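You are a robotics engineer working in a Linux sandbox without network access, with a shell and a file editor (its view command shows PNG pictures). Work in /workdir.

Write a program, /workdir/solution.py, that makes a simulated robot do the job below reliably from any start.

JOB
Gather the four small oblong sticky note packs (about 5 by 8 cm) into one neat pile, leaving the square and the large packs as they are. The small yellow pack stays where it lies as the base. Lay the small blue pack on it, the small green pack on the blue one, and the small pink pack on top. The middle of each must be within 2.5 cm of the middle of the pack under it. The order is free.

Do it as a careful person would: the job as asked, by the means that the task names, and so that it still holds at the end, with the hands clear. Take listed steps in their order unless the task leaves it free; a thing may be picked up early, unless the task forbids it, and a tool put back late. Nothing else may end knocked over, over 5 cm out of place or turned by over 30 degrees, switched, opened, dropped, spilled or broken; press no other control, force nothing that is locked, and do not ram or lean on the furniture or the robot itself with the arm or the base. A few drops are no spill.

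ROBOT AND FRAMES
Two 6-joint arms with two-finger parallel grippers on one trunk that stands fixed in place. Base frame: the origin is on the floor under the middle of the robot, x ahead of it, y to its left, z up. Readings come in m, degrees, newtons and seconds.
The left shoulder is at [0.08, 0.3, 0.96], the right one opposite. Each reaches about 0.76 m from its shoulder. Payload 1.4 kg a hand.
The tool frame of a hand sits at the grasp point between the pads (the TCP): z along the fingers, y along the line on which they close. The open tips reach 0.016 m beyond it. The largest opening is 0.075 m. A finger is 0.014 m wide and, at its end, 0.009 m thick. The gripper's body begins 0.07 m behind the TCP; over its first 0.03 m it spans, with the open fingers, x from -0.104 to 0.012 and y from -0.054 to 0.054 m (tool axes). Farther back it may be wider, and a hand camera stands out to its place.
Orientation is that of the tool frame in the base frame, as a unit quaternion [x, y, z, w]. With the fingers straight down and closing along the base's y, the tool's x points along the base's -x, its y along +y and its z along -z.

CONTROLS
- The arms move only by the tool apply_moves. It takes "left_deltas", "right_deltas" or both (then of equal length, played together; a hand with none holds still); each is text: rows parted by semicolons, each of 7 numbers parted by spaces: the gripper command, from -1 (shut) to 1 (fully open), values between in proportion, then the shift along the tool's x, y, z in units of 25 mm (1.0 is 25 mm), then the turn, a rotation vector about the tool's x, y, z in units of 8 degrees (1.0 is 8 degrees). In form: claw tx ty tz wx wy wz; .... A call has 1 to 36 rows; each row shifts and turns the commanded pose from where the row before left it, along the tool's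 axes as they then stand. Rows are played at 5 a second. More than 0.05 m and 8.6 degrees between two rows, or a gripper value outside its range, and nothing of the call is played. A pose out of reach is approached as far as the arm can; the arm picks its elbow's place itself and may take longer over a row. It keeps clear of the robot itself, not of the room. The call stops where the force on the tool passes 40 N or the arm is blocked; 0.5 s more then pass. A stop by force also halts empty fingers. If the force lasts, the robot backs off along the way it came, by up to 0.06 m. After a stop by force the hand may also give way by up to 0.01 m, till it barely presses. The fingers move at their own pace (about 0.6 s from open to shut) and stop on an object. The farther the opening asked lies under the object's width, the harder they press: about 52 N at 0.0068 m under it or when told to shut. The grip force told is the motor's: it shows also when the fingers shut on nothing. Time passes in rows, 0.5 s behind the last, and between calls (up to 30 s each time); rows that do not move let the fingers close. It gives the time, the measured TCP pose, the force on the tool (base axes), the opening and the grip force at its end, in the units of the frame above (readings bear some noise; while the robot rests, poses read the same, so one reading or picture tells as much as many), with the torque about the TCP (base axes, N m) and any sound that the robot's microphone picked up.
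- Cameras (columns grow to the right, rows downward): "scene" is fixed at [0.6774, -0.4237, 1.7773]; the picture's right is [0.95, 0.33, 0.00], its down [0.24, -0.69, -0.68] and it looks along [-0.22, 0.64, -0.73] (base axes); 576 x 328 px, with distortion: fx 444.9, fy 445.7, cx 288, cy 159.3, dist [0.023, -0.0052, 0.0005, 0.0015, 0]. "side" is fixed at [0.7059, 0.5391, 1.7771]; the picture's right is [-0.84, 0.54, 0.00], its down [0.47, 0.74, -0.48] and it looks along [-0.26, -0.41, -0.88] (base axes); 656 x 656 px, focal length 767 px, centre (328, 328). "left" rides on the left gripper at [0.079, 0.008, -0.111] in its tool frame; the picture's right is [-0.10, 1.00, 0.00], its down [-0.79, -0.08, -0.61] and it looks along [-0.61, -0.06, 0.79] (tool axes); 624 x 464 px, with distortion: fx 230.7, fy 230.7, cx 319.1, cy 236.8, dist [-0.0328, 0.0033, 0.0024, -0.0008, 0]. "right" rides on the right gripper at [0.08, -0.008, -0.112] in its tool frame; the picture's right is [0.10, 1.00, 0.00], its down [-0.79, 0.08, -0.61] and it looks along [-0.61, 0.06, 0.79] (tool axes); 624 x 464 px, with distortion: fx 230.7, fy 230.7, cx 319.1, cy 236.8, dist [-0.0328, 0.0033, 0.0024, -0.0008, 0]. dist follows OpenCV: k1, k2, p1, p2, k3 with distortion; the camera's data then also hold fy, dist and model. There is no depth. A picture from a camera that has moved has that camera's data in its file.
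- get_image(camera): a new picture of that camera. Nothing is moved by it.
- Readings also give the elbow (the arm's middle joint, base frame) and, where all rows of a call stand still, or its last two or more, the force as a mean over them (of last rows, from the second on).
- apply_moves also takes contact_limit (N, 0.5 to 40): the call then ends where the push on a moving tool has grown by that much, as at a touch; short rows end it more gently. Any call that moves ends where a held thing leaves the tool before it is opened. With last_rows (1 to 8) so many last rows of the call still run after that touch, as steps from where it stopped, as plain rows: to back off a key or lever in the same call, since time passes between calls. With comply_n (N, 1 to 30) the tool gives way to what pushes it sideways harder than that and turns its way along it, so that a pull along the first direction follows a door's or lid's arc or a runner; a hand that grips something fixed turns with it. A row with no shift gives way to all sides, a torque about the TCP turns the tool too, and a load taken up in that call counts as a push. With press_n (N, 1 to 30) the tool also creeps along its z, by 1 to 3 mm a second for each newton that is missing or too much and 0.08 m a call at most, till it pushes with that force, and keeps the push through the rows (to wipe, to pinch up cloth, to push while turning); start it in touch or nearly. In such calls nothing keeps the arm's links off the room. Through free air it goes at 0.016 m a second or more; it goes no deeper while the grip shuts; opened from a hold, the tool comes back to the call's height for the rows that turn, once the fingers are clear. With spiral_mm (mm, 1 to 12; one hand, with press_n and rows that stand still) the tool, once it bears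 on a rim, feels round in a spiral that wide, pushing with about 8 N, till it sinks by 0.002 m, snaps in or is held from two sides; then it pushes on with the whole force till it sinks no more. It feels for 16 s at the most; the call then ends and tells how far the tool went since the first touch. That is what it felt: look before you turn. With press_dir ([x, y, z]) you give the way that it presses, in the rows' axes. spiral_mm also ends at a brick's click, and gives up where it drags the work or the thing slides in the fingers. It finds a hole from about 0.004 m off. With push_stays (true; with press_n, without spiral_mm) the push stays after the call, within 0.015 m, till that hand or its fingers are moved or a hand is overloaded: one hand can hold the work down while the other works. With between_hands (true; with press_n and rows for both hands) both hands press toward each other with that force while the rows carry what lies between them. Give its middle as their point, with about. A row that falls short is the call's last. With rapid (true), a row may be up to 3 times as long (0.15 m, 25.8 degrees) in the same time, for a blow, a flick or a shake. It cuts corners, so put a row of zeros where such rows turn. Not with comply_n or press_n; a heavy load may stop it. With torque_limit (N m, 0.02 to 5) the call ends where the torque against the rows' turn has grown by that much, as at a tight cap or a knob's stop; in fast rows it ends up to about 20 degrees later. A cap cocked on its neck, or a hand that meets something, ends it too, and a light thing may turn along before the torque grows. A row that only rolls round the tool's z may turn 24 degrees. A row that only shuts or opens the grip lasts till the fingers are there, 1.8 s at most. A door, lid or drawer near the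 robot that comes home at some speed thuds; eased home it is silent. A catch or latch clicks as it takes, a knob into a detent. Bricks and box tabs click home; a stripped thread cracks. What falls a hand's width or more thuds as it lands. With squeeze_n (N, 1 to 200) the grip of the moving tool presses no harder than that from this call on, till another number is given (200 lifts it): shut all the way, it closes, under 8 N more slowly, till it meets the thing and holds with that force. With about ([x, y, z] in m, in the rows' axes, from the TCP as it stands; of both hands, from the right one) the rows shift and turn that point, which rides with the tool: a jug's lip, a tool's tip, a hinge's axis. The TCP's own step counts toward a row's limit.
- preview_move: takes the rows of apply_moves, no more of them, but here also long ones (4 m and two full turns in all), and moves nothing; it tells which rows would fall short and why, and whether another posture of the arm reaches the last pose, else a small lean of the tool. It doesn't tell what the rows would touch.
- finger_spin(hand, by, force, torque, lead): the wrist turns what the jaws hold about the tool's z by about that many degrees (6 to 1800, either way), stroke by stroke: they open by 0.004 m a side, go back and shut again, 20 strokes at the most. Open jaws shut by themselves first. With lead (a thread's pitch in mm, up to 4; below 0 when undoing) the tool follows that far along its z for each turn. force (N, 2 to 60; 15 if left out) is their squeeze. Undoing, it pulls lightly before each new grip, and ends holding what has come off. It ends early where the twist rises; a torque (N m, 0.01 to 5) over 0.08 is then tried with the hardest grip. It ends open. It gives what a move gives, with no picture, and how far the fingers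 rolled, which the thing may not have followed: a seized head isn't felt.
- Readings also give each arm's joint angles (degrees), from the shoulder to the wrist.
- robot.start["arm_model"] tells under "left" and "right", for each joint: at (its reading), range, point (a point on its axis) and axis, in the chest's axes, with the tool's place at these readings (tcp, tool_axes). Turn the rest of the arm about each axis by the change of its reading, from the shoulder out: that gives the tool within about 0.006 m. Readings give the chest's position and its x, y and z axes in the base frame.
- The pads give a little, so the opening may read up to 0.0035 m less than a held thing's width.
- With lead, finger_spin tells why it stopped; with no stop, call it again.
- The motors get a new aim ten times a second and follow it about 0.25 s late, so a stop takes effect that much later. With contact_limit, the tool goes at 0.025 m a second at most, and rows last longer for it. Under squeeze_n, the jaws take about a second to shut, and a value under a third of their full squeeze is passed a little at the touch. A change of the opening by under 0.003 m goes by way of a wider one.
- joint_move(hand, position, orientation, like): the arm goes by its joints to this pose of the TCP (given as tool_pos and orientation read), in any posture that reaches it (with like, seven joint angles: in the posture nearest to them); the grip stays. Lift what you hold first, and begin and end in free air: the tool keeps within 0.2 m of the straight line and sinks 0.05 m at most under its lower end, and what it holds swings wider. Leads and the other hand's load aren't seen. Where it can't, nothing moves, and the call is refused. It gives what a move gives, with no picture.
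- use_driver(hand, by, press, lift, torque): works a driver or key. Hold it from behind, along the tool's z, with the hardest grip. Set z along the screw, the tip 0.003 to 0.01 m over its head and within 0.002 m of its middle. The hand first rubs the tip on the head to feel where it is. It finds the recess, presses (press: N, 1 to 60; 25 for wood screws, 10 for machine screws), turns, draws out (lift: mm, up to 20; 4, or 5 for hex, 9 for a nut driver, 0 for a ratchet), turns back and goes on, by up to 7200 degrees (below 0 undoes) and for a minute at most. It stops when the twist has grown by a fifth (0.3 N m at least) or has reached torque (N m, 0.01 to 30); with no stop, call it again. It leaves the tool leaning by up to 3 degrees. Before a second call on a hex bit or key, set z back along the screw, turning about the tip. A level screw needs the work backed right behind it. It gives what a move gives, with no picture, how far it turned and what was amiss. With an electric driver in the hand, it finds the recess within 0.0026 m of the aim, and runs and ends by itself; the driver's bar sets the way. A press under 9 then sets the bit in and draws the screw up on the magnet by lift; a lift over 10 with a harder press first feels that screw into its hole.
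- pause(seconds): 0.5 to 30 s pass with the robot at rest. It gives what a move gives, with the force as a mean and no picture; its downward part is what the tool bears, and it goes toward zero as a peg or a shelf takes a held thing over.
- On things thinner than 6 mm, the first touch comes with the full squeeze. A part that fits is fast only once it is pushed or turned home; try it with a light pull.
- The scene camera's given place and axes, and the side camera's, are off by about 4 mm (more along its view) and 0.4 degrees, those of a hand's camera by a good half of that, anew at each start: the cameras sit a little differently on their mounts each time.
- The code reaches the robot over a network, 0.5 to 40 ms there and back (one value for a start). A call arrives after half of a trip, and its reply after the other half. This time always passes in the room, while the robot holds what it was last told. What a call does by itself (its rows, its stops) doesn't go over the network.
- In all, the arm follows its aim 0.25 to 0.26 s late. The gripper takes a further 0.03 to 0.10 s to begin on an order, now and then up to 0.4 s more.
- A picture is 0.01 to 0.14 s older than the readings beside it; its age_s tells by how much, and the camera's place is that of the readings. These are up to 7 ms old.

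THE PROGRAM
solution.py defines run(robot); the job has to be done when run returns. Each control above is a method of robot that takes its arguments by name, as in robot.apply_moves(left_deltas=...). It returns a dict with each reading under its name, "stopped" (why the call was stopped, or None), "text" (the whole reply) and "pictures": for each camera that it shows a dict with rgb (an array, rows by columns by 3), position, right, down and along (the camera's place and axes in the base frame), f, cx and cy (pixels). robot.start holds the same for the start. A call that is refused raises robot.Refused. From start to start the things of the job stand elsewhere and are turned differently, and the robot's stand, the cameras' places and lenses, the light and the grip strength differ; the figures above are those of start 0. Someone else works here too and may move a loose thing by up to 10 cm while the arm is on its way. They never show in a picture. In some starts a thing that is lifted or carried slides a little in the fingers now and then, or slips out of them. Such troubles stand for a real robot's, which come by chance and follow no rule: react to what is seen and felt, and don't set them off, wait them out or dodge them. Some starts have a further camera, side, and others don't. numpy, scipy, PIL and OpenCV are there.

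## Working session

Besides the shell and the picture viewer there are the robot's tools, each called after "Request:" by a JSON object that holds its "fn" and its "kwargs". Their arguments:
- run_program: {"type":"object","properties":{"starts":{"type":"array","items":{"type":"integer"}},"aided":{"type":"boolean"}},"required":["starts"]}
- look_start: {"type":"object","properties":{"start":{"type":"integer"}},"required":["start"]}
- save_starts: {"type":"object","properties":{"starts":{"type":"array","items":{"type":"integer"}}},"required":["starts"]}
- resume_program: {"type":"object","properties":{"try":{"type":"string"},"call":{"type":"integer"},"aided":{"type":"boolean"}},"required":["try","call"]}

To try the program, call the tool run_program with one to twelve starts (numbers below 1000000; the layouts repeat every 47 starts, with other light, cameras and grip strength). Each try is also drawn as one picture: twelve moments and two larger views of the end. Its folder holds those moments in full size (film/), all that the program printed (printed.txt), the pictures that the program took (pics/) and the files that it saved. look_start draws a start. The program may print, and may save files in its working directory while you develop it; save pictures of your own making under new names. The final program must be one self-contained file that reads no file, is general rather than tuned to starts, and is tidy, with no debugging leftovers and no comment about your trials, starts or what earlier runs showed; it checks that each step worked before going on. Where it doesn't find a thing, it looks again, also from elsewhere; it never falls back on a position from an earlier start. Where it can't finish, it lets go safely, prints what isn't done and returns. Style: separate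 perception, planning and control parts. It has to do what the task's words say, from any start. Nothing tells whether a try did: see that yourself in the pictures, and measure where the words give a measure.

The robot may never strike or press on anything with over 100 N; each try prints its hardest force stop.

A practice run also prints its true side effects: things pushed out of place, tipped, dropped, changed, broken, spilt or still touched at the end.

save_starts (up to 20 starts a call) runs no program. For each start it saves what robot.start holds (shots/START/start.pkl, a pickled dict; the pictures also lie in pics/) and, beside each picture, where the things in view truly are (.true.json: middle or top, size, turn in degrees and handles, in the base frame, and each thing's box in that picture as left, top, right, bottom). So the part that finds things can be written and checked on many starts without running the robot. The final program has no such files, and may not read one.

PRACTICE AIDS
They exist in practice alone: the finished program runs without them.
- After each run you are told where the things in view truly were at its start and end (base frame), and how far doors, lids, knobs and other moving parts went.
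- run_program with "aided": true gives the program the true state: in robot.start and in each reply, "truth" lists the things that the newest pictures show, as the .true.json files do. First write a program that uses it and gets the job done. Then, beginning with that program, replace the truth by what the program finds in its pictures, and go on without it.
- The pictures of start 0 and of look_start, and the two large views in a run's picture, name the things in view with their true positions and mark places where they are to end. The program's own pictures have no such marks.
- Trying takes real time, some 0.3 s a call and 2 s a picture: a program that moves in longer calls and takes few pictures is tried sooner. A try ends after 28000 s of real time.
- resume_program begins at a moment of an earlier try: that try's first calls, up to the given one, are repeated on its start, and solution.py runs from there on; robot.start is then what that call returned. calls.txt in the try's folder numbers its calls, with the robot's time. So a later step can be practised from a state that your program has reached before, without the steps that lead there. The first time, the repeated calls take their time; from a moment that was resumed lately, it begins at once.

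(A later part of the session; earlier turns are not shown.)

```bash
cd /workdir; ls; wc -l src/*.py tail.py; cat build.sh; cat src/a_head.py src/h_job.py
```

```text
__pycache__
build.sh
colstat.py
dev.py
exp.py
explib.py
fd.py
fx.py
kin.py
lag.py
lst.py
m.png
m2.png
m_scene.png
m_side.png
mont.py
mp.py
old
pics
reach.py
rl.py
runs
shots
sim.py
sm.py
solution.py
src
start0
t1.py
t2.py
t3.py
t4.py
t5.py
tail.py
tips.py
   58 src/a_head.py
  412 src/b_vision.py
  104 src/c_scene.py
  275 src/d_eyes.py
  107 src/e_kin.py
  182 src/f_plan.py
  141 src/g_arm.py
  262 src/h_job.py
   66 tail.py
 1607 total
#!/bin/bash
cd /workdir; cat src/*.py > solution.py; [ "$1" = final ] || cat tail.py >> solution.py; python -m py_compile solution.py
import copy

import cv2
import numpy as np
from numpy.lib.stride_tricks import sliding_window_view
from scipy.spatial.transform import Rotation

BASE = "yellow"
LAYERS = ("blue", "green", "pink")           # from the bottom up
COLOURS = (BASE,) + LAYERS
PAPER = np.array([0.076, 0.051, 0.009])      # the coloured block of a small pack
WRAPPED = np.array([0.079, 0.054, 0.010])    # the same with its film
THICK = WRAPPED[2]
UP = np.array([0.0, 0.0, 1.0])


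def rotation(vector):
    return Rotation.from_rotvec(vector).as_matrix()


def direction(angle):
    return np.stack([np.cos(angle), np.sin(angle), np.zeros_like(angle)], -1)


def times(length, vector):
    return np.asarray(length)[..., None] * vector


def combinations(*choices):
    """Every combination of the choices, as one flat array per choice."""
    return [grid.ravel() for grid in np.meshgrid(*choices, indexing="ij")]


def fold(angle):
    """An angle between two undirected lines, within a quarter turn of zero."""
    return (angle + np.pi / 2) % np.pi - np.pi / 2


class Pose:
    """Place and axes of a frame, or of many."""

    def __init__(self, place, axes):
        self.place, self.axes = np.array(place, float), np.array(axes, float)

    def apply(self, points):
        return self.place + np.einsum("...ij,...j->...i", self.axes, points)

    def then(self, inner):
        """The outer pose of a frame that is given within this one."""
        return Pose(self.apply(inner.place), self.axes @ inner.axes)

    def inverse(self):
        return Pose(-self.place @ self.axes, self.axes.T)


class Unfinished(Exception):
    """The job can't be taken any further."""


# ---------------------------------------------------------------------------
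# Control: the job
# ---------------------------------------------------------------------------

NEAT = 0.015         # a pack farther than this from the middle of the one under it is laid anew
ENOUGH = 0.022       # what will do once that has been tried
ROUNDS = 60
DROP = 0.003         # a pack is let go this far above its place


class Job:
    """Looks, does the next thing that the pile needs, and looks again."""

    def __init__(self, robot):
        self.robot = robot
        self.arm = self.eyes = None
        self.random = np.random.default_rng(0)
        self.misses = dict.fromkeys(COLOURS, 0)
        self.layings = dict.fromkeys(COLOURS, 0)

    @property
    def shelf(self):
        return self.eyes.shelf

    def work(self):
        self.survey()
        for _ in range(ROUNDS):
            if self.eyes.lost:
                self.seek()
            elif self.undone():
                self.add(self.undone()[0])
            else:
                self.inspect(self.shelf.packs[BASE])
                if not self.undone() and LAYERS[-1] in self.eyes.seen:
                    return
        raise Unfinished("too many tries")

    def undone(self):
        """The layers, from the bottom up, that aren't known to lie as they should."""
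        packs = self.shelf.packs if self.eyes and self.shelf else {}
        for index, (lower, upper) in enumerate(zip(COLOURS, LAYERS)):
            if lower not in packs or upper not in packs:
                return LAYERS[index:]
            apart = packs[upper].foot - packs[lower].foot
            if (np.hypot(*apart[:2]) > (NEAT if self.layings[upper] < 3 else ENOUGH)
                    or abs(apart[2] - THICK) > THICK / 2 or packs[upper].lean > 0.1):
                return LAYERS[index:]
        return ()

    def add(self, colour):
        """One step toward laying a pack on the pile; what lies in the way goes first."""
        under = COLOURS[COLOURS.index(colour) - 1]
        packs = self.shelf.packs
        later = [packs[name] for name in COLOURS[COLOURS.index(colour) + 1:]]
        in_the_way = lying_on(packs[colour], later) + lying_on(packs[under], later)
        if in_the_way:
            box = max(in_the_way, key=lambda box: box.top)
            goal = self.beside(box)
        else:
            box, goal = packs[colour], self.on_top_of(under)
        margin = 0.0045 + 0.001 * (self.misses[box.colour] % 4)
        grasp = plan_grasp(self.arm, self.shelf, box, *goal(), margin)
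        if grasp is None:
            self.push(box)
        elif self.pick(box, *grasp):
            self.place(goal)

    def on_top_of(self, colour):
        """A goal: it tells, from the map as it then is, the place and yaw for a pack."""
        def goal():
            packs = self.shelf.packs
            if colour not in packs:
                return None
            under = packs[colour]
            inward = packs.get(BASE, under).foot - under.foot
            return under.foot + np.clip(inward / 2, -0.005, 0.005) * [1, 1, 0] + THICK * UP, under.yaw
        return goal

    def beside(self, box):
        spot = free_spot(self.arm, self.shelf, box)
        return lambda: (spot, self.arm.reach.bearing(spot))

    # Looking around

    def survey(self):
        """Choose the arm by the fixed cameras, and map the shelf with its hand's camera."""
        pictures = self.robot.start["pictures"]
        views = [View(pictures[name]) for name in ("scene", "side") if name in pictures]
        height = shelf_height(views, self.robot.start["chest position"][2])
        if height is None:
            raise Unfinished("no sticky note packs are in sight")
        packs, large = sort_out(views, height)
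        places = np.array([box.foot for box in packs.values()])
        self.arm = min((Arm(self.robot, side) for side in ("left", "right")),
                       key=lambda arm: arm.reach.distance(places).max())
        self.eyes = Eyes(self.robot, self.arm)
        self.arm.rise(min(height + 0.04, self.arm.reach.origin[2] + 0.025))
        for spread in (1, 2, 0.5):
            shots = []
            for stance in lookouts(self.arm, places, height + 0.11, spread):
                self.arm.move(stance, step=0.03)
                shots.append((self.eyes.hand_view(), self.arm.pose, self.arm.gap))
            self.eyes.chart(shots, height, list(packs.values()) + large)
            if self.shelf and len(self.shelf.packs) == len(COLOURS):
                return
        raise Unfinished("not all four small packs were found")

    def seek(self):
        """Look for lost packs from above, from one place after another."""
        places = np.array([box.foot for box in self.shelf.besides(None)
                           + list(self.eyes.lost.values())])
        self.arm.rise(self.safe_height())
        self.arm.opening = OPEN
        for spread in (1, 2):
            for stance in lookouts(self.arm, places, self.shelf.height + 0.12, spread):
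                self.arm.move(stance, step=0.03)
                self.eyes.look()
                if not self.eyes.lost:
                    return
        raise Unfinished("can't find the small pack of colour " + ", ".join(self.eyes.lost))

    def inspect(self, box, moved=None):
        """Stand back from a pack and look at it."""
        self.arm.rise(self.safe_height())
        bearing = self.arm.reach.bearing(box.foot)
        stance = Stance(box.foot - 0.045 * direction(bearing), bearing, np.radians(35))
        self.arm.move(stance.at_height(self.safe_height() + 0.02))
        self.eyes.look(moved)

    # Moving about

    def safe_height(self):
        """A height of the fingertips at which they, and what they hold, pass over everything."""
        top = max([self.shelf.height + 2 * THICK] + [box.top for box in self.shelf.besides(None)])
        if self.eyes.held is not None:
            top += max(self.arm.stance.tip[2] - self.eyes.carried.points(CORNERS)[:, 2].min(), 0)
        return top + 0.024

    def travel(self, stance):
        loaded = self.holding()
        self.arm.rise(self.safe_height())
        if self.holding() == loaded:
            self.arm.move(stance.at_height(self.safe_height()))

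    def approach(self, box, stance, opening):
        """Come to above a stance at a pack. Returns it as corrected, or None if it's off."""
        arm, eyes = self.arm, self.eyes
        arm.rise(self.safe_height())
        arm.opening = opening
        self.travel(stance)
        planned = copy.copy(box)
        for attempt in range(3):
            eyes.look()
            if box.colour not in eyes.seen:
                eyes.lose(box.colour)
            if eyes.lost or not alike(planned, self.shelf.packs[box.colour], 0.012):
                return None
            corrected = stance.following(planned, self.shelf.packs[box.colour])
            hover = arm.within_reach(corrected.at_height(box.top + 0.018))
            if attempt and np.hypot(*(arm.stance.tip - hover.tip)[:2]) < 0.007:
                break
            arm.move(hover, step=0.01)
        return corrected

    # Handling packs

    def push(self, box):
        """Nudge a pack along the shelf, with shut fingers, to where it can be grasped."""
        plan = plan_push(self.arm, self.shelf, box, self.random)
        if plan is None:
            raise Unfinished(f"the small {box.colour} pack can't be grasped or pushed")
        start, end, after = plan
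        planned = copy.copy(box)
        start = self.approach(box, start, 0.0)
        if start is None:
            return
        if self.arm.lower(start) < 0.004:
            self.arm.sweep(start, end.following(planned, self.shelf.packs[box.colour]))
            self.shelf.packs[box.colour] = after
        self.arm.rise(self.safe_height())
        self.eyes.look(box.colour)

    def pick(self, box, stance, opening):
        """Take a pack between the fingers; returns whether they hold it."""
        stance = self.approach(box, stance, opening)
        if stance is None:
            return False
        if self.arm.lower(stance) < 0.004:
            self.arm.set_opening(0.0)
            if abs(self.arm.gap - WRAPPED[1]) < 0.007:
                self.eyes.held = held_as(self.shelf.packs.pop(box.colour), self.arm.stance)
                return True
            self.arm.set_opening(opening)
        self.misses[box.colour] += 1
        self.inspect(box, box.colour)
        return False

    def holding(self):
        """Whether a pack is between the fingers; one that has slipped out counts as lost."""
        eyes = self.eyes
        if eyes.held is not None and self.arm.gap < 0.8 * WRAPPED[1]:
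            eyes.lost[eyes.held.colour], eyes.held = eyes.carried, None
        return eyes.held is not None

    def place(self, goal):
        """Carry the held pack to a goal and lay it down; if the goal is gone, on a free spot."""
        arm, eyes, colour = self.arm, self.eyes, self.eyes.held.colour
        heading = None
        for attempt in range(8):
            foot, yaw = goal() or self.beside(eyes.carried)()
            stance, cost = plan_place(arm, eyes.held, foot, yaw if heading is None else heading)
            if np.isinf(cost):
                goal, heading = self.beside(eyes.carried), None
                continue
            hover = arm.within_reach(stance.at_height(self.safe_height()))
            if heading is not None and np.hypot(*(arm.stance.tip - hover.tip)[:2]) < 0.012:
                arm.lower(stance.raised(DROP))
                break
            heading = stance.heading
            self.travel(stance)
            if not self.holding():
                break
            eyes.look()
        else:
            raise Unfinished(f"found no way to lay the small {colour} pack down")
        if self.holding():
            laid = eyes.carried.flat_at(foot[2])
            arm.set_opening(OPEN)
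            self.shelf.packs[colour], eyes.held = laid, None
            self.layings[colour] += 1
            self.inspect(laid, colour)
        else:
            arm.rise(self.safe_height())
            arm.opening = OPEN
            self.inspect(eyes.lost[colour])

    def leave(self):
        """Set down whatever is held, and take the hand away from the packs."""
        if self.eyes is None or self.shelf is None:
            return
        if self.holding():
            spot = free_spot(self.arm, self.shelf, self.eyes.carried)
            stance, _ = plan_place(self.arm, self.eyes.held, spot, self.arm.reach.bearing(spot))
            self.travel(stance)
            self.arm.lower(stance)
            self.arm.set_opening(OPEN)
            self.eyes.held = None
        self.arm.rise(self.safe_height())
        places = np.array([box.foot for box in self.shelf.besides(None)])
        self.arm.move(lookouts(self.arm, places, self.shelf.height + 0.12)[0], step=0.03)


def run(robot):
    job = Job(robot)
    try:
        job.work()
    except (Unfinished, robot.Refused) as trouble:
        print(f"Not finished ({trouble}). Not on the pile: {', '.join(job.undone()) or 'none'}.")
    else:
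        print("The four small packs are piled: yellow, blue, green, pink.")
    job.leave()
```

```bash
cd /workdir; cat src/d_eyes.py src/g_arm.py
```

```text
class Shelf:
    """The map: the shelf's height, the small packs, and the ground that other things take."""

    CELL, CELLS = 0.002, 500

    def __init__(self, height, packs, large, views):
        self.height, self.packs = height, packs
        self.corner = (np.mean([box.foot[:2] for box in packs.values()], axis=0)
                       - self.CELL * self.CELLS / 2)
        self.taken = self._coloured_ground(views)
        taken = np.max(list(self.taken.values()), axis=0)
        self.clearance = self._distance(taken) - self._distance(1 - taken)
        middles = self._cells(np.array([box.foot for box in large + list(packs.values())]))
        safe = np.zeros((self.CELLS, self.CELLS), np.uint8)
        cv2.fillConvexPoly(safe, cv2.convexHull(middles.round().astype(np.int32)), 1)
        self.brink = self._distance(safe)

    def _cells(self, points):
        return (points[..., :2] - self.corner) / self.CELL

    def _distance(self, grid):
        return np.minimum(cv2.distanceTransform(1 - grid, cv2.DIST_L2, 5) * self.CELL, 1.0)

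    def _coloured_ground(self, views):
        """Per colour: the cells that show it, in all views, and hold no small pack."""
        line = np.arange(self.CELLS) * self.CELL
        ground = np.stack([*np.meshgrid(line + self.corner[0], line + self.corner[1]),
                           np.full((self.CELLS, self.CELLS), self.height + 0.007)], -1)
        shown = {colour: np.zeros(ground.shape[:2], bool) for colour in COLOURS}
        bare = np.zeros(ground.shape[:2], bool)
        for view in views:
            pixels, open_to_view = view.project(ground), view.free.copy()
            for box in self.packs.values():
                view.paint(open_to_view, box.points(CORNERS * [1.12, 1.18, 1.6] - 0.3 * UP), 0)
            seen = sample(open_to_view, pixels, cv2.INTER_NEAREST) > 0
            tints = {colour: sample(view.tint[colour], pixels) > 0.07 for colour in COLOURS}
            bare |= seen & ~np.any(list(tints.values()), axis=0)
            for colour in COLOURS:
                shown[colour] |= seen & tints[colour]
        return {colour: cv2.morphologyEx((shown[colour] & ~bare).astype(np.uint8), cv2.MORPH_OPEN,
                                         np.ones((5, 5), np.uint8)) for colour in COLOURS}

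    def backdrop(self, view):
        """Per colour: the pixels of a view at which large packs should show."""
        rows, columns = view.free.shape
        pixels = np.stack(np.meshgrid(np.arange(1.5, columns, 4), np.arange(1.5, rows, 4)), -1)
        cells = np.nan_to_num([self._cells(view.on_plane(pixels, self.height + rise))
                               for rise in (0, 0.007, 0.014)], nan=-1).clip(-1, self.CELLS)
        return {colour: cv2.resize(cv2.dilate(
            sample(grid, cells, cv2.INTER_NEAREST).max(0).reshape(pixels.shape[:2]),
            np.ones((3, 3), np.uint8)), (columns, rows)) for colour, grid in self.taken.items()}

    def gap_to_large(self, points):
        return sample(self.clearance, self._cells(points))

    def gap(self, points, without=None):
        """Level distance from points to anything that stands higher than they are."""
        gap = np.where(points[..., 2] < self.height + 2 * THICK, self.gap_to_large(points), 1.0)
        for box in self.besides(without):
            gap = np.where(points[..., 2] < box.top,
                           np.minimum(gap, box.gap_to(points) - 0.0015), gap)
        return gap

    def astray(self, points):
        """How far points lie outside the area between the packs, which is surely shelf."""
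        return 1 - sample(1 - self.brink, self._cells(points))

    def besides(self, colour):
        return [box for box in self.packs.values() if box.colour != colour]

    def resting(self, places, yaws, supports, large):
        """The poses in which packs come to lie at level places; large packs are `large` high."""
        sole = np.array([[x, y, 0] for x in np.linspace(-0.034, 0.034, 7)
                         for y in np.linspace(-0.021, 0.021, 5)])
        turns = rotation(times(yaws, UP))
        points = places[:, None] + sole @ turns.transpose(0, 2, 1)
        ground = self.height + (self.gap_to_large(points) < 0) * large[:, None]
        for box in supports:
            top = box.foot[2] + THICK - (points - box.foot)[..., :2] @ box.axes[:2, 2]
            ground = np.where(box.gap_to(points) < 0, np.maximum(ground, top), ground)
        steps = [0, -.07, .07, -.14, .14, -.21, .21, -.3, .3, -.42, .42]
        slopes = np.column_stack(combinations(steps, steps))
        heights = np.repeat(ground[:, :1], len(slopes), axis=1)
        uneven = np.ptp(ground, axis=1) > 0
        heights[uneven] = (ground[uneven, None] - slopes @ sole[:, :2].T).max(2)
        best = (heights + 0.001 * np.abs(slopes).sum(1)).argmin(1)
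        lean = rotation(np.arctan(slopes[best]) @ [[0, -1, 0], [1, 0, 0]])
        return Pose(np.column_stack([places[:, :2], heights[np.arange(len(best)), best]]),
                    turns @ lean)


STRAYING = 0.14      # a pack is sought this far around the place where it was last seen


class Eyes:
    """Keeps the map of the packs, and the hand's true place in it, up to date."""

    def __init__(self, robot, arm):
        self.robot, self.arm = robot, arm
        self.shelf = None
        self.mount = np.zeros(3)     # the camera's error on its mount, in tool axes
        self.held = None             # the pack between the fingers, in the tool frame
        self.seen = set()            # the colours that the last look confirmed
        self.lost = {}               # packs that have left the place where they were last seen

    @property
    def carried(self):
        """The held pack, in the map."""
        return self.held.at(self.arm.pose.then(self.held.pose))

    def hand_view(self):
        """A new picture from the hand, with its camera where the hand is believed to be."""
        arm = self.arm
        view = View(self.robot.get_image(camera=arm.side)["pictures"][arm.side])
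        view.on_hand = arm.read_pose.inverse().then(Pose(view.place, view.axes))
        self._seat(view, arm.pose, arm.gap)
        return view

    def _seat(self, view, hand, gap):
        camera = hand.then(Pose(view.on_hand.place + self.mount, view.on_hand.axes))
        view.place, view.axes = camera.place, camera.axes
        view.free[:] = 1
        for hull in on_fingers(FINGER_HULL, hand, gap):
            view.paint(view.free, hull, 0)

    def _hand_in(self, view):
        on_hand = Pose(view.on_hand.place + self.mount, view.on_hand.axes)
        return Pose(view.place, view.axes).then(on_hand.inverse())

    def chart(self, shots, height, rough):
        """Make the map from (view, hand pose, gap) shots, given roughly placed packs."""
        if self.shelf is None:
            self.mount = mount_error(shots)
        for shot in shots:
            self._seat(*shot)
        views = [view for view, _, _ in shots]
        read = np.array([view.place for view in views])
        for index, view in enumerate(views):
            if index:
                view.place = view.place + views[0].place - read[0]
            align(view, rough, HAND_ERROR * np.repeat([2 if index else 5, 1], 3), COARSE, 2400)
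            fit([view], rough, [(view, 3 * HAND_ERROR)], (), (10, 8, 6, 4))
        error = (read - [view.place for view in views]).mean(0)
        height += error[2]
        for view in views:
            view.place = view.place + error
        for _ in range(2):
            packs, large = sort_out(views, height)
            height += fit(views, list(packs.values()) + large,
                          [(view, HAND_ERROR) for view in views],
                          [(box, freedom(0.008, yaw=0.06)) for box in packs.values()]
                          + [(box, freedom(0.01, 0.005, 0, 0.1, 0.01, 0.008)) for box in large],
                          (8, 6, 4, 3, 2, 2), rise=0.01)
        packs = {colour: box for colour, box in packs.items() if self._sure(views, box)}
        large = [box for box in large if box.size[:2].min() > 0.06 and self._sure(views, box)]
        if len(packs) >= 2:
            self.shelf = Shelf(height, packs, large, views)
            self.arm.seen_at(self._hand_in(views[-1]))

    @staticmethod
    def _sure(views, box):
        marks = [agreement(view, box) for view in views]
        marks = [share for share, visible in marks if visible > 0.6]
        return len(marks) > 0 and np.mean(marks) > 0.6

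    def look(self, moved=None):
        """Take a picture and follow the hand and the packs; `moved` was just handled."""
        view, shelf = self.hand_view(), self.shelf
        view.backdrop = shelf.backdrop(view)
        if self.held is not None:
            self._follow_held(view)
        believed = Pose(view.place, view.axes)
        steady = self._locate(view, believed, moved)
        if moved:
            self.lose(moved)
        found = []
        for last in sorted(self.lost.values(), key=lambda box: box.foot[2]):
            found += self._find(view, last, steady)
        if found:
            steady = self._locate(view, believed, *[box.colour for box in found])
        for box in sorted(shelf.besides(None), key=lambda box: -box.foot[2]):
            if box not in steady + found and self._doubtful(view, box):
                again = self._find(view, box, steady)
                found += again
                if not again and self._absent(view, box):
                    self.lose(box.colour)
        fit([view], steady + found, [(view, HAND_DRIFT)],
            [(box, freedom(0.002, yaw=0.03)) for box in steady]
            + [(box, self._looseness(box)) for box in found], (8, 5, 4, 3, 2), shelf.besides(None))
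        self.seen = {box.colour for box in steady + found if self._agreement(view, box)[0] > 0.4}
        self.arm.seen_at(self._hand_in(view))

    def lose(self, colour):
        if colour in self.shelf.packs:
            self.lost[colour] = self.shelf.packs.pop(colour)

    def _agreement(self, view, box):
        return agreement(view, box, self.shelf.besides(box.colour))

    def _doubtful(self, view, box):
        """Whether enough of a pack is in view, with nothing on it, to judge it by its edges."""
        return self._agreement(view, box)[1] > 0.3 and not lying_on(
            box, self.shelf.besides(None) + list(self.lost.values()))

    def _absent(self, view, box):
        """Whether a pack's colour is missing where the view should show it."""
        points = box.points(FINE.inner)[FINE.exposed(view, box, self.shelf.besides(None))]
        return len(points) >= 12 and sample(view.evidence(box.colour)[0],
                                           view.project(points)).mean() < -0.05

    def _locate(self, view, believed, *unsure):
        """Place the camera by the packs that lie where they did; returns those packs."""
        packs = self.shelf.besides(None)
        view.place, view.axes = believed.place, believed.axes
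        steady = [box for box in packs
                  if box.colour not in unsure and self._agreement(view, box)[1] > 0.25]
        while steady:
            align(view, steady, HAND_DRIFT, FINE, 800, packs)
            fit([view], steady, [(view, HAND_DRIFT)], (), (8, 6, 4, 3), packs)
            shares = [self._agreement(view, box)[0] for box in steady]
            if min(shares) > 0.45:
                break
            del steady[np.argmin(shares)]
            view.place, view.axes = believed.place, believed.axes
        view.backdrop = self.shelf.backdrop(view)
        return steady

    def _follow_held(self, view):
        """Measure how the held pack sits between the fingers, and hide it from the view."""
        hand, close = self._hand_in(view), copy.copy(view)
        close.free = np.ones_like(view.free)
        last = hand.then(self.held.pose)

        def slipped(draws):
            along, up, pitch = draws.T
            return last.then(Pose(np.column_stack([along, 0 * up, up]),
                                  rotation(times(pitch, np.array([0, 1, 0])))))

        box = search(close, self.held, slipped, np.array([0.008, 0.003, 0.1]), tries=800)
        fit([close], [box], (), [(box, freedom(0.003, 0.002, 0.04, 0.02))], (8, 6, 4, 3, 2))
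        if agreement(close, box)[0] > 0.4:
            self.held = box.at(hand.inverse().then(box.pose))
        view.paint(view.free, box.points(CORNERS * [1.06, 1.08, 1.3] - 0.15 * UP), 0)

    def _find(self, view, last, steady):
        """Look for a pack near where it last was, and enter it in the map; returns [] or [it]."""
        shelf, colour = self.shelf, last.colour
        others = shelf.besides(colour)
        covers = [other for other in others if other.foot[2] > last.foot[2] + THICK / 2]
        supports = [other for other in others if other not in covers]

        def lying(draws):
            return shelf.resting(last.foot + draws[:, :3] * [1, 1, 0], last.yaw + draws[:, 2],
                                 supports, np.where(draws[:, 3] > 0.5, 2 * THICK, THICK))

        seeds = [[*(box.foot - last.foot)[:2], fold(box.yaw - last.yaw), 0]
                 for box in patches(view, colour, shelf.height)
                 if np.hypot(*(box.foot - last.foot)[:2]) < STRAYING]
        box = search(view, last, lying, np.array([0.035, 0.035, 0.6, 1]), covers, seeds)
        view = copy.copy(view)
        fit([view], [box] + steady, [(view, HAND_DRIFT)], [(box, self._looseness(box))],
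            (8, 6, 4, 3, 2), others)
        share, visible = self._agreement(view, box)
        moved = np.hypot(*(box.foot - last.foot)[:2])
        if share < 0.6 or visible < (0.3 if moved < 0.025 else 0.5) or moved > STRAYING:
            return []
        shelf.packs[colour] = box
        self.lost.pop(colour, None)
        return [box]

    @staticmethod
    def _looseness(box):
        return freedom(0.015, 0.003, 0.06, 0.2) if box.lean > 0.03 else freedom(0.015, yaw=0.2)

# ---------------------------------------------------------------------------
# Control: moving one arm
# ---------------------------------------------------------------------------

SAG = 0.005          # the soft arm hangs about this far under its command
FRICTION = 0.019     # and stays no higher than this over that place unless it bears on something


class Arm:
    """One arm, commanded in the frame of the map.

    `offset` and `twist` say how far the hand truly is from its reading, as last seen.
    """

    def __init__(self, robot, side):
        self.robot, self.side = robot, side
        self.reach = Reach(robot.start, side)
        self.reading = robot.start
        self.offset, self.twist = np.zeros(3), np.eye(3)
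        self.opening = OPEN
        self._take_up()

    @property
    def read_pose(self):
        return Pose(self.reading[self.side + "_tool_pos"],
                    Rotation.from_quat(self.reading[self.side + "_orientation"]).as_matrix())

    @property
    def pose(self):
        return self._true(self.read_pose)

    @property
    def stance(self):
        return Stance.of(self.pose)

    @property
    def gap(self):
        return self.reading[self.side + "_finger_gap"]

    @property
    def bearing_on(self):
        return self.read_pose.place[2] - self.aim.place[2] > FRICTION

    def _true(self, pose):
        return Pose(pose.place + self.offset, self.twist @ pose.axes)

    def _as_read(self, pose):
        return Pose(pose.place - self.offset, self.twist.T @ pose.axes)

    def seen_at(self, pose):
        self.offset = pose.place - self.read_pose.place
        self.twist = pose.axes @ self.read_pose.axes.T

    def slack(self, stance):
        """Room left to the arm's nearest limit, in metres; negative if there is none."""
        return np.minimum(*self.reach.room(self._as_read(stance.pose)))

    def within_reach(self, stance):
        """The stance, drawn back toward the shoulder as far as the arm's length demands."""
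        for _ in range(4):
            lack = max(0.0, -self.reach.room(self._as_read(stance.pose))[0])
            stance = stance.shifted(-lack * direction(self.reach.bearing(stance.tip)))
        return stance

    def move(self, *stances, step=0.02, turn=0.1):
        """Go through the stances, `step` metres or `turn` radians a row at the most.

        Returns whether the way was gone to its end.
        """
        rows, last = [], Stance.of(self._true(self.aim))
        for stance in stances:
            count = int(max(np.linalg.norm(stance.tip - last.tip) / step, np.hypot(
                stance.heading - last.heading, stance.tilt - last.tilt) / turn)) + 1
            for share in np.arange(1, count + 1) / count:
                between = self.within_reach(last.toward(stance, share))
                rows += self._rows_to(self._as_read(between.pose))
            last = stance
        return self._play(rows)

    def lower(self, stance):
        """Ease down to a stance; returns by how much the fingertips stay above it."""
        command = stance.raised(0.011)
        going = self.move(stance.raised(HOVER), command, step=0.008)
        for _ in range(12):
            error = stance.tip - self.stance.tip
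            if not going or self.bearing_on or error[2] > -0.001:
                break
            command = command.shifted([*error[:2] / 2, max(error[2] - 0.001, -0.005)])
            going = self.move(command)
        return self.stance.tip[2] - stance.tip[2]

    def sweep(self, start, end):
        """Go level from one stance to another, with the fingertips kept at its height."""
        height = Stance.of(self._true(self.aim)).tip[2]
        length = np.linalg.norm(end.tip - start.tip)
        for gone in [*np.arange(0.005, length - 0.003, 0.012), length]:
            if not self.move(start.toward(end, gone / length).at_height(height), step=0.005):
                break
            height += 0.003 if self.bearing_on else start.tip[2] - self.stance.tip[2]

    def rise(self, height):
        """Lift the fingertips straight up to at least nearly this height."""
        command = self.stance.at_height(height)
        for _ in range(4):
            if self.stance.tip[2] > height - 0.008:
                break
            self.move(command, step=0.01)
            command = command.raised(0.006)

    def set_opening(self, opening):
        self.opening = opening
        self._play([np.zeros(6)])

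    def _rows_to(self, pose):
        turn = Rotation.from_matrix(self.aim.axes.T @ pose.axes).as_rotvec()
        count = int(max(np.linalg.norm(turn) / 0.14,
                        np.linalg.norm(pose.place - self.aim.place) / 0.045)) + 1
        rows, axes = [], self.aim.axes
        for _ in range(count):
            rows.append(np.concatenate([(pose.place - self.aim.place) @ axes / 0.025,
                                        np.degrees(turn) / 8]) / count)
            axes = axes @ rotation(turn / count)
        self.aim = pose
        return rows

    def _play(self, rows):
        claw = 2 * self.opening / OPEN - 1
        for first in range(0, len(rows), 36):
            text = "; ".join(" ".join(f"{value:.5f}" for value in (claw, *row))
                             for row in rows[first:first + 36])
            self.reading = self.robot.apply_moves(**{self.side + "_deltas": text})
            if self.reading["stopped"]:
                self._take_up()
                return False
        return True

    def _take_up(self):
        """Begin from the measured pose; `aim` is where the command should leave the tool."""
        self.aim = Pose(self.read_pose.place - SAG * UP, self.read_pose.axes)
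```

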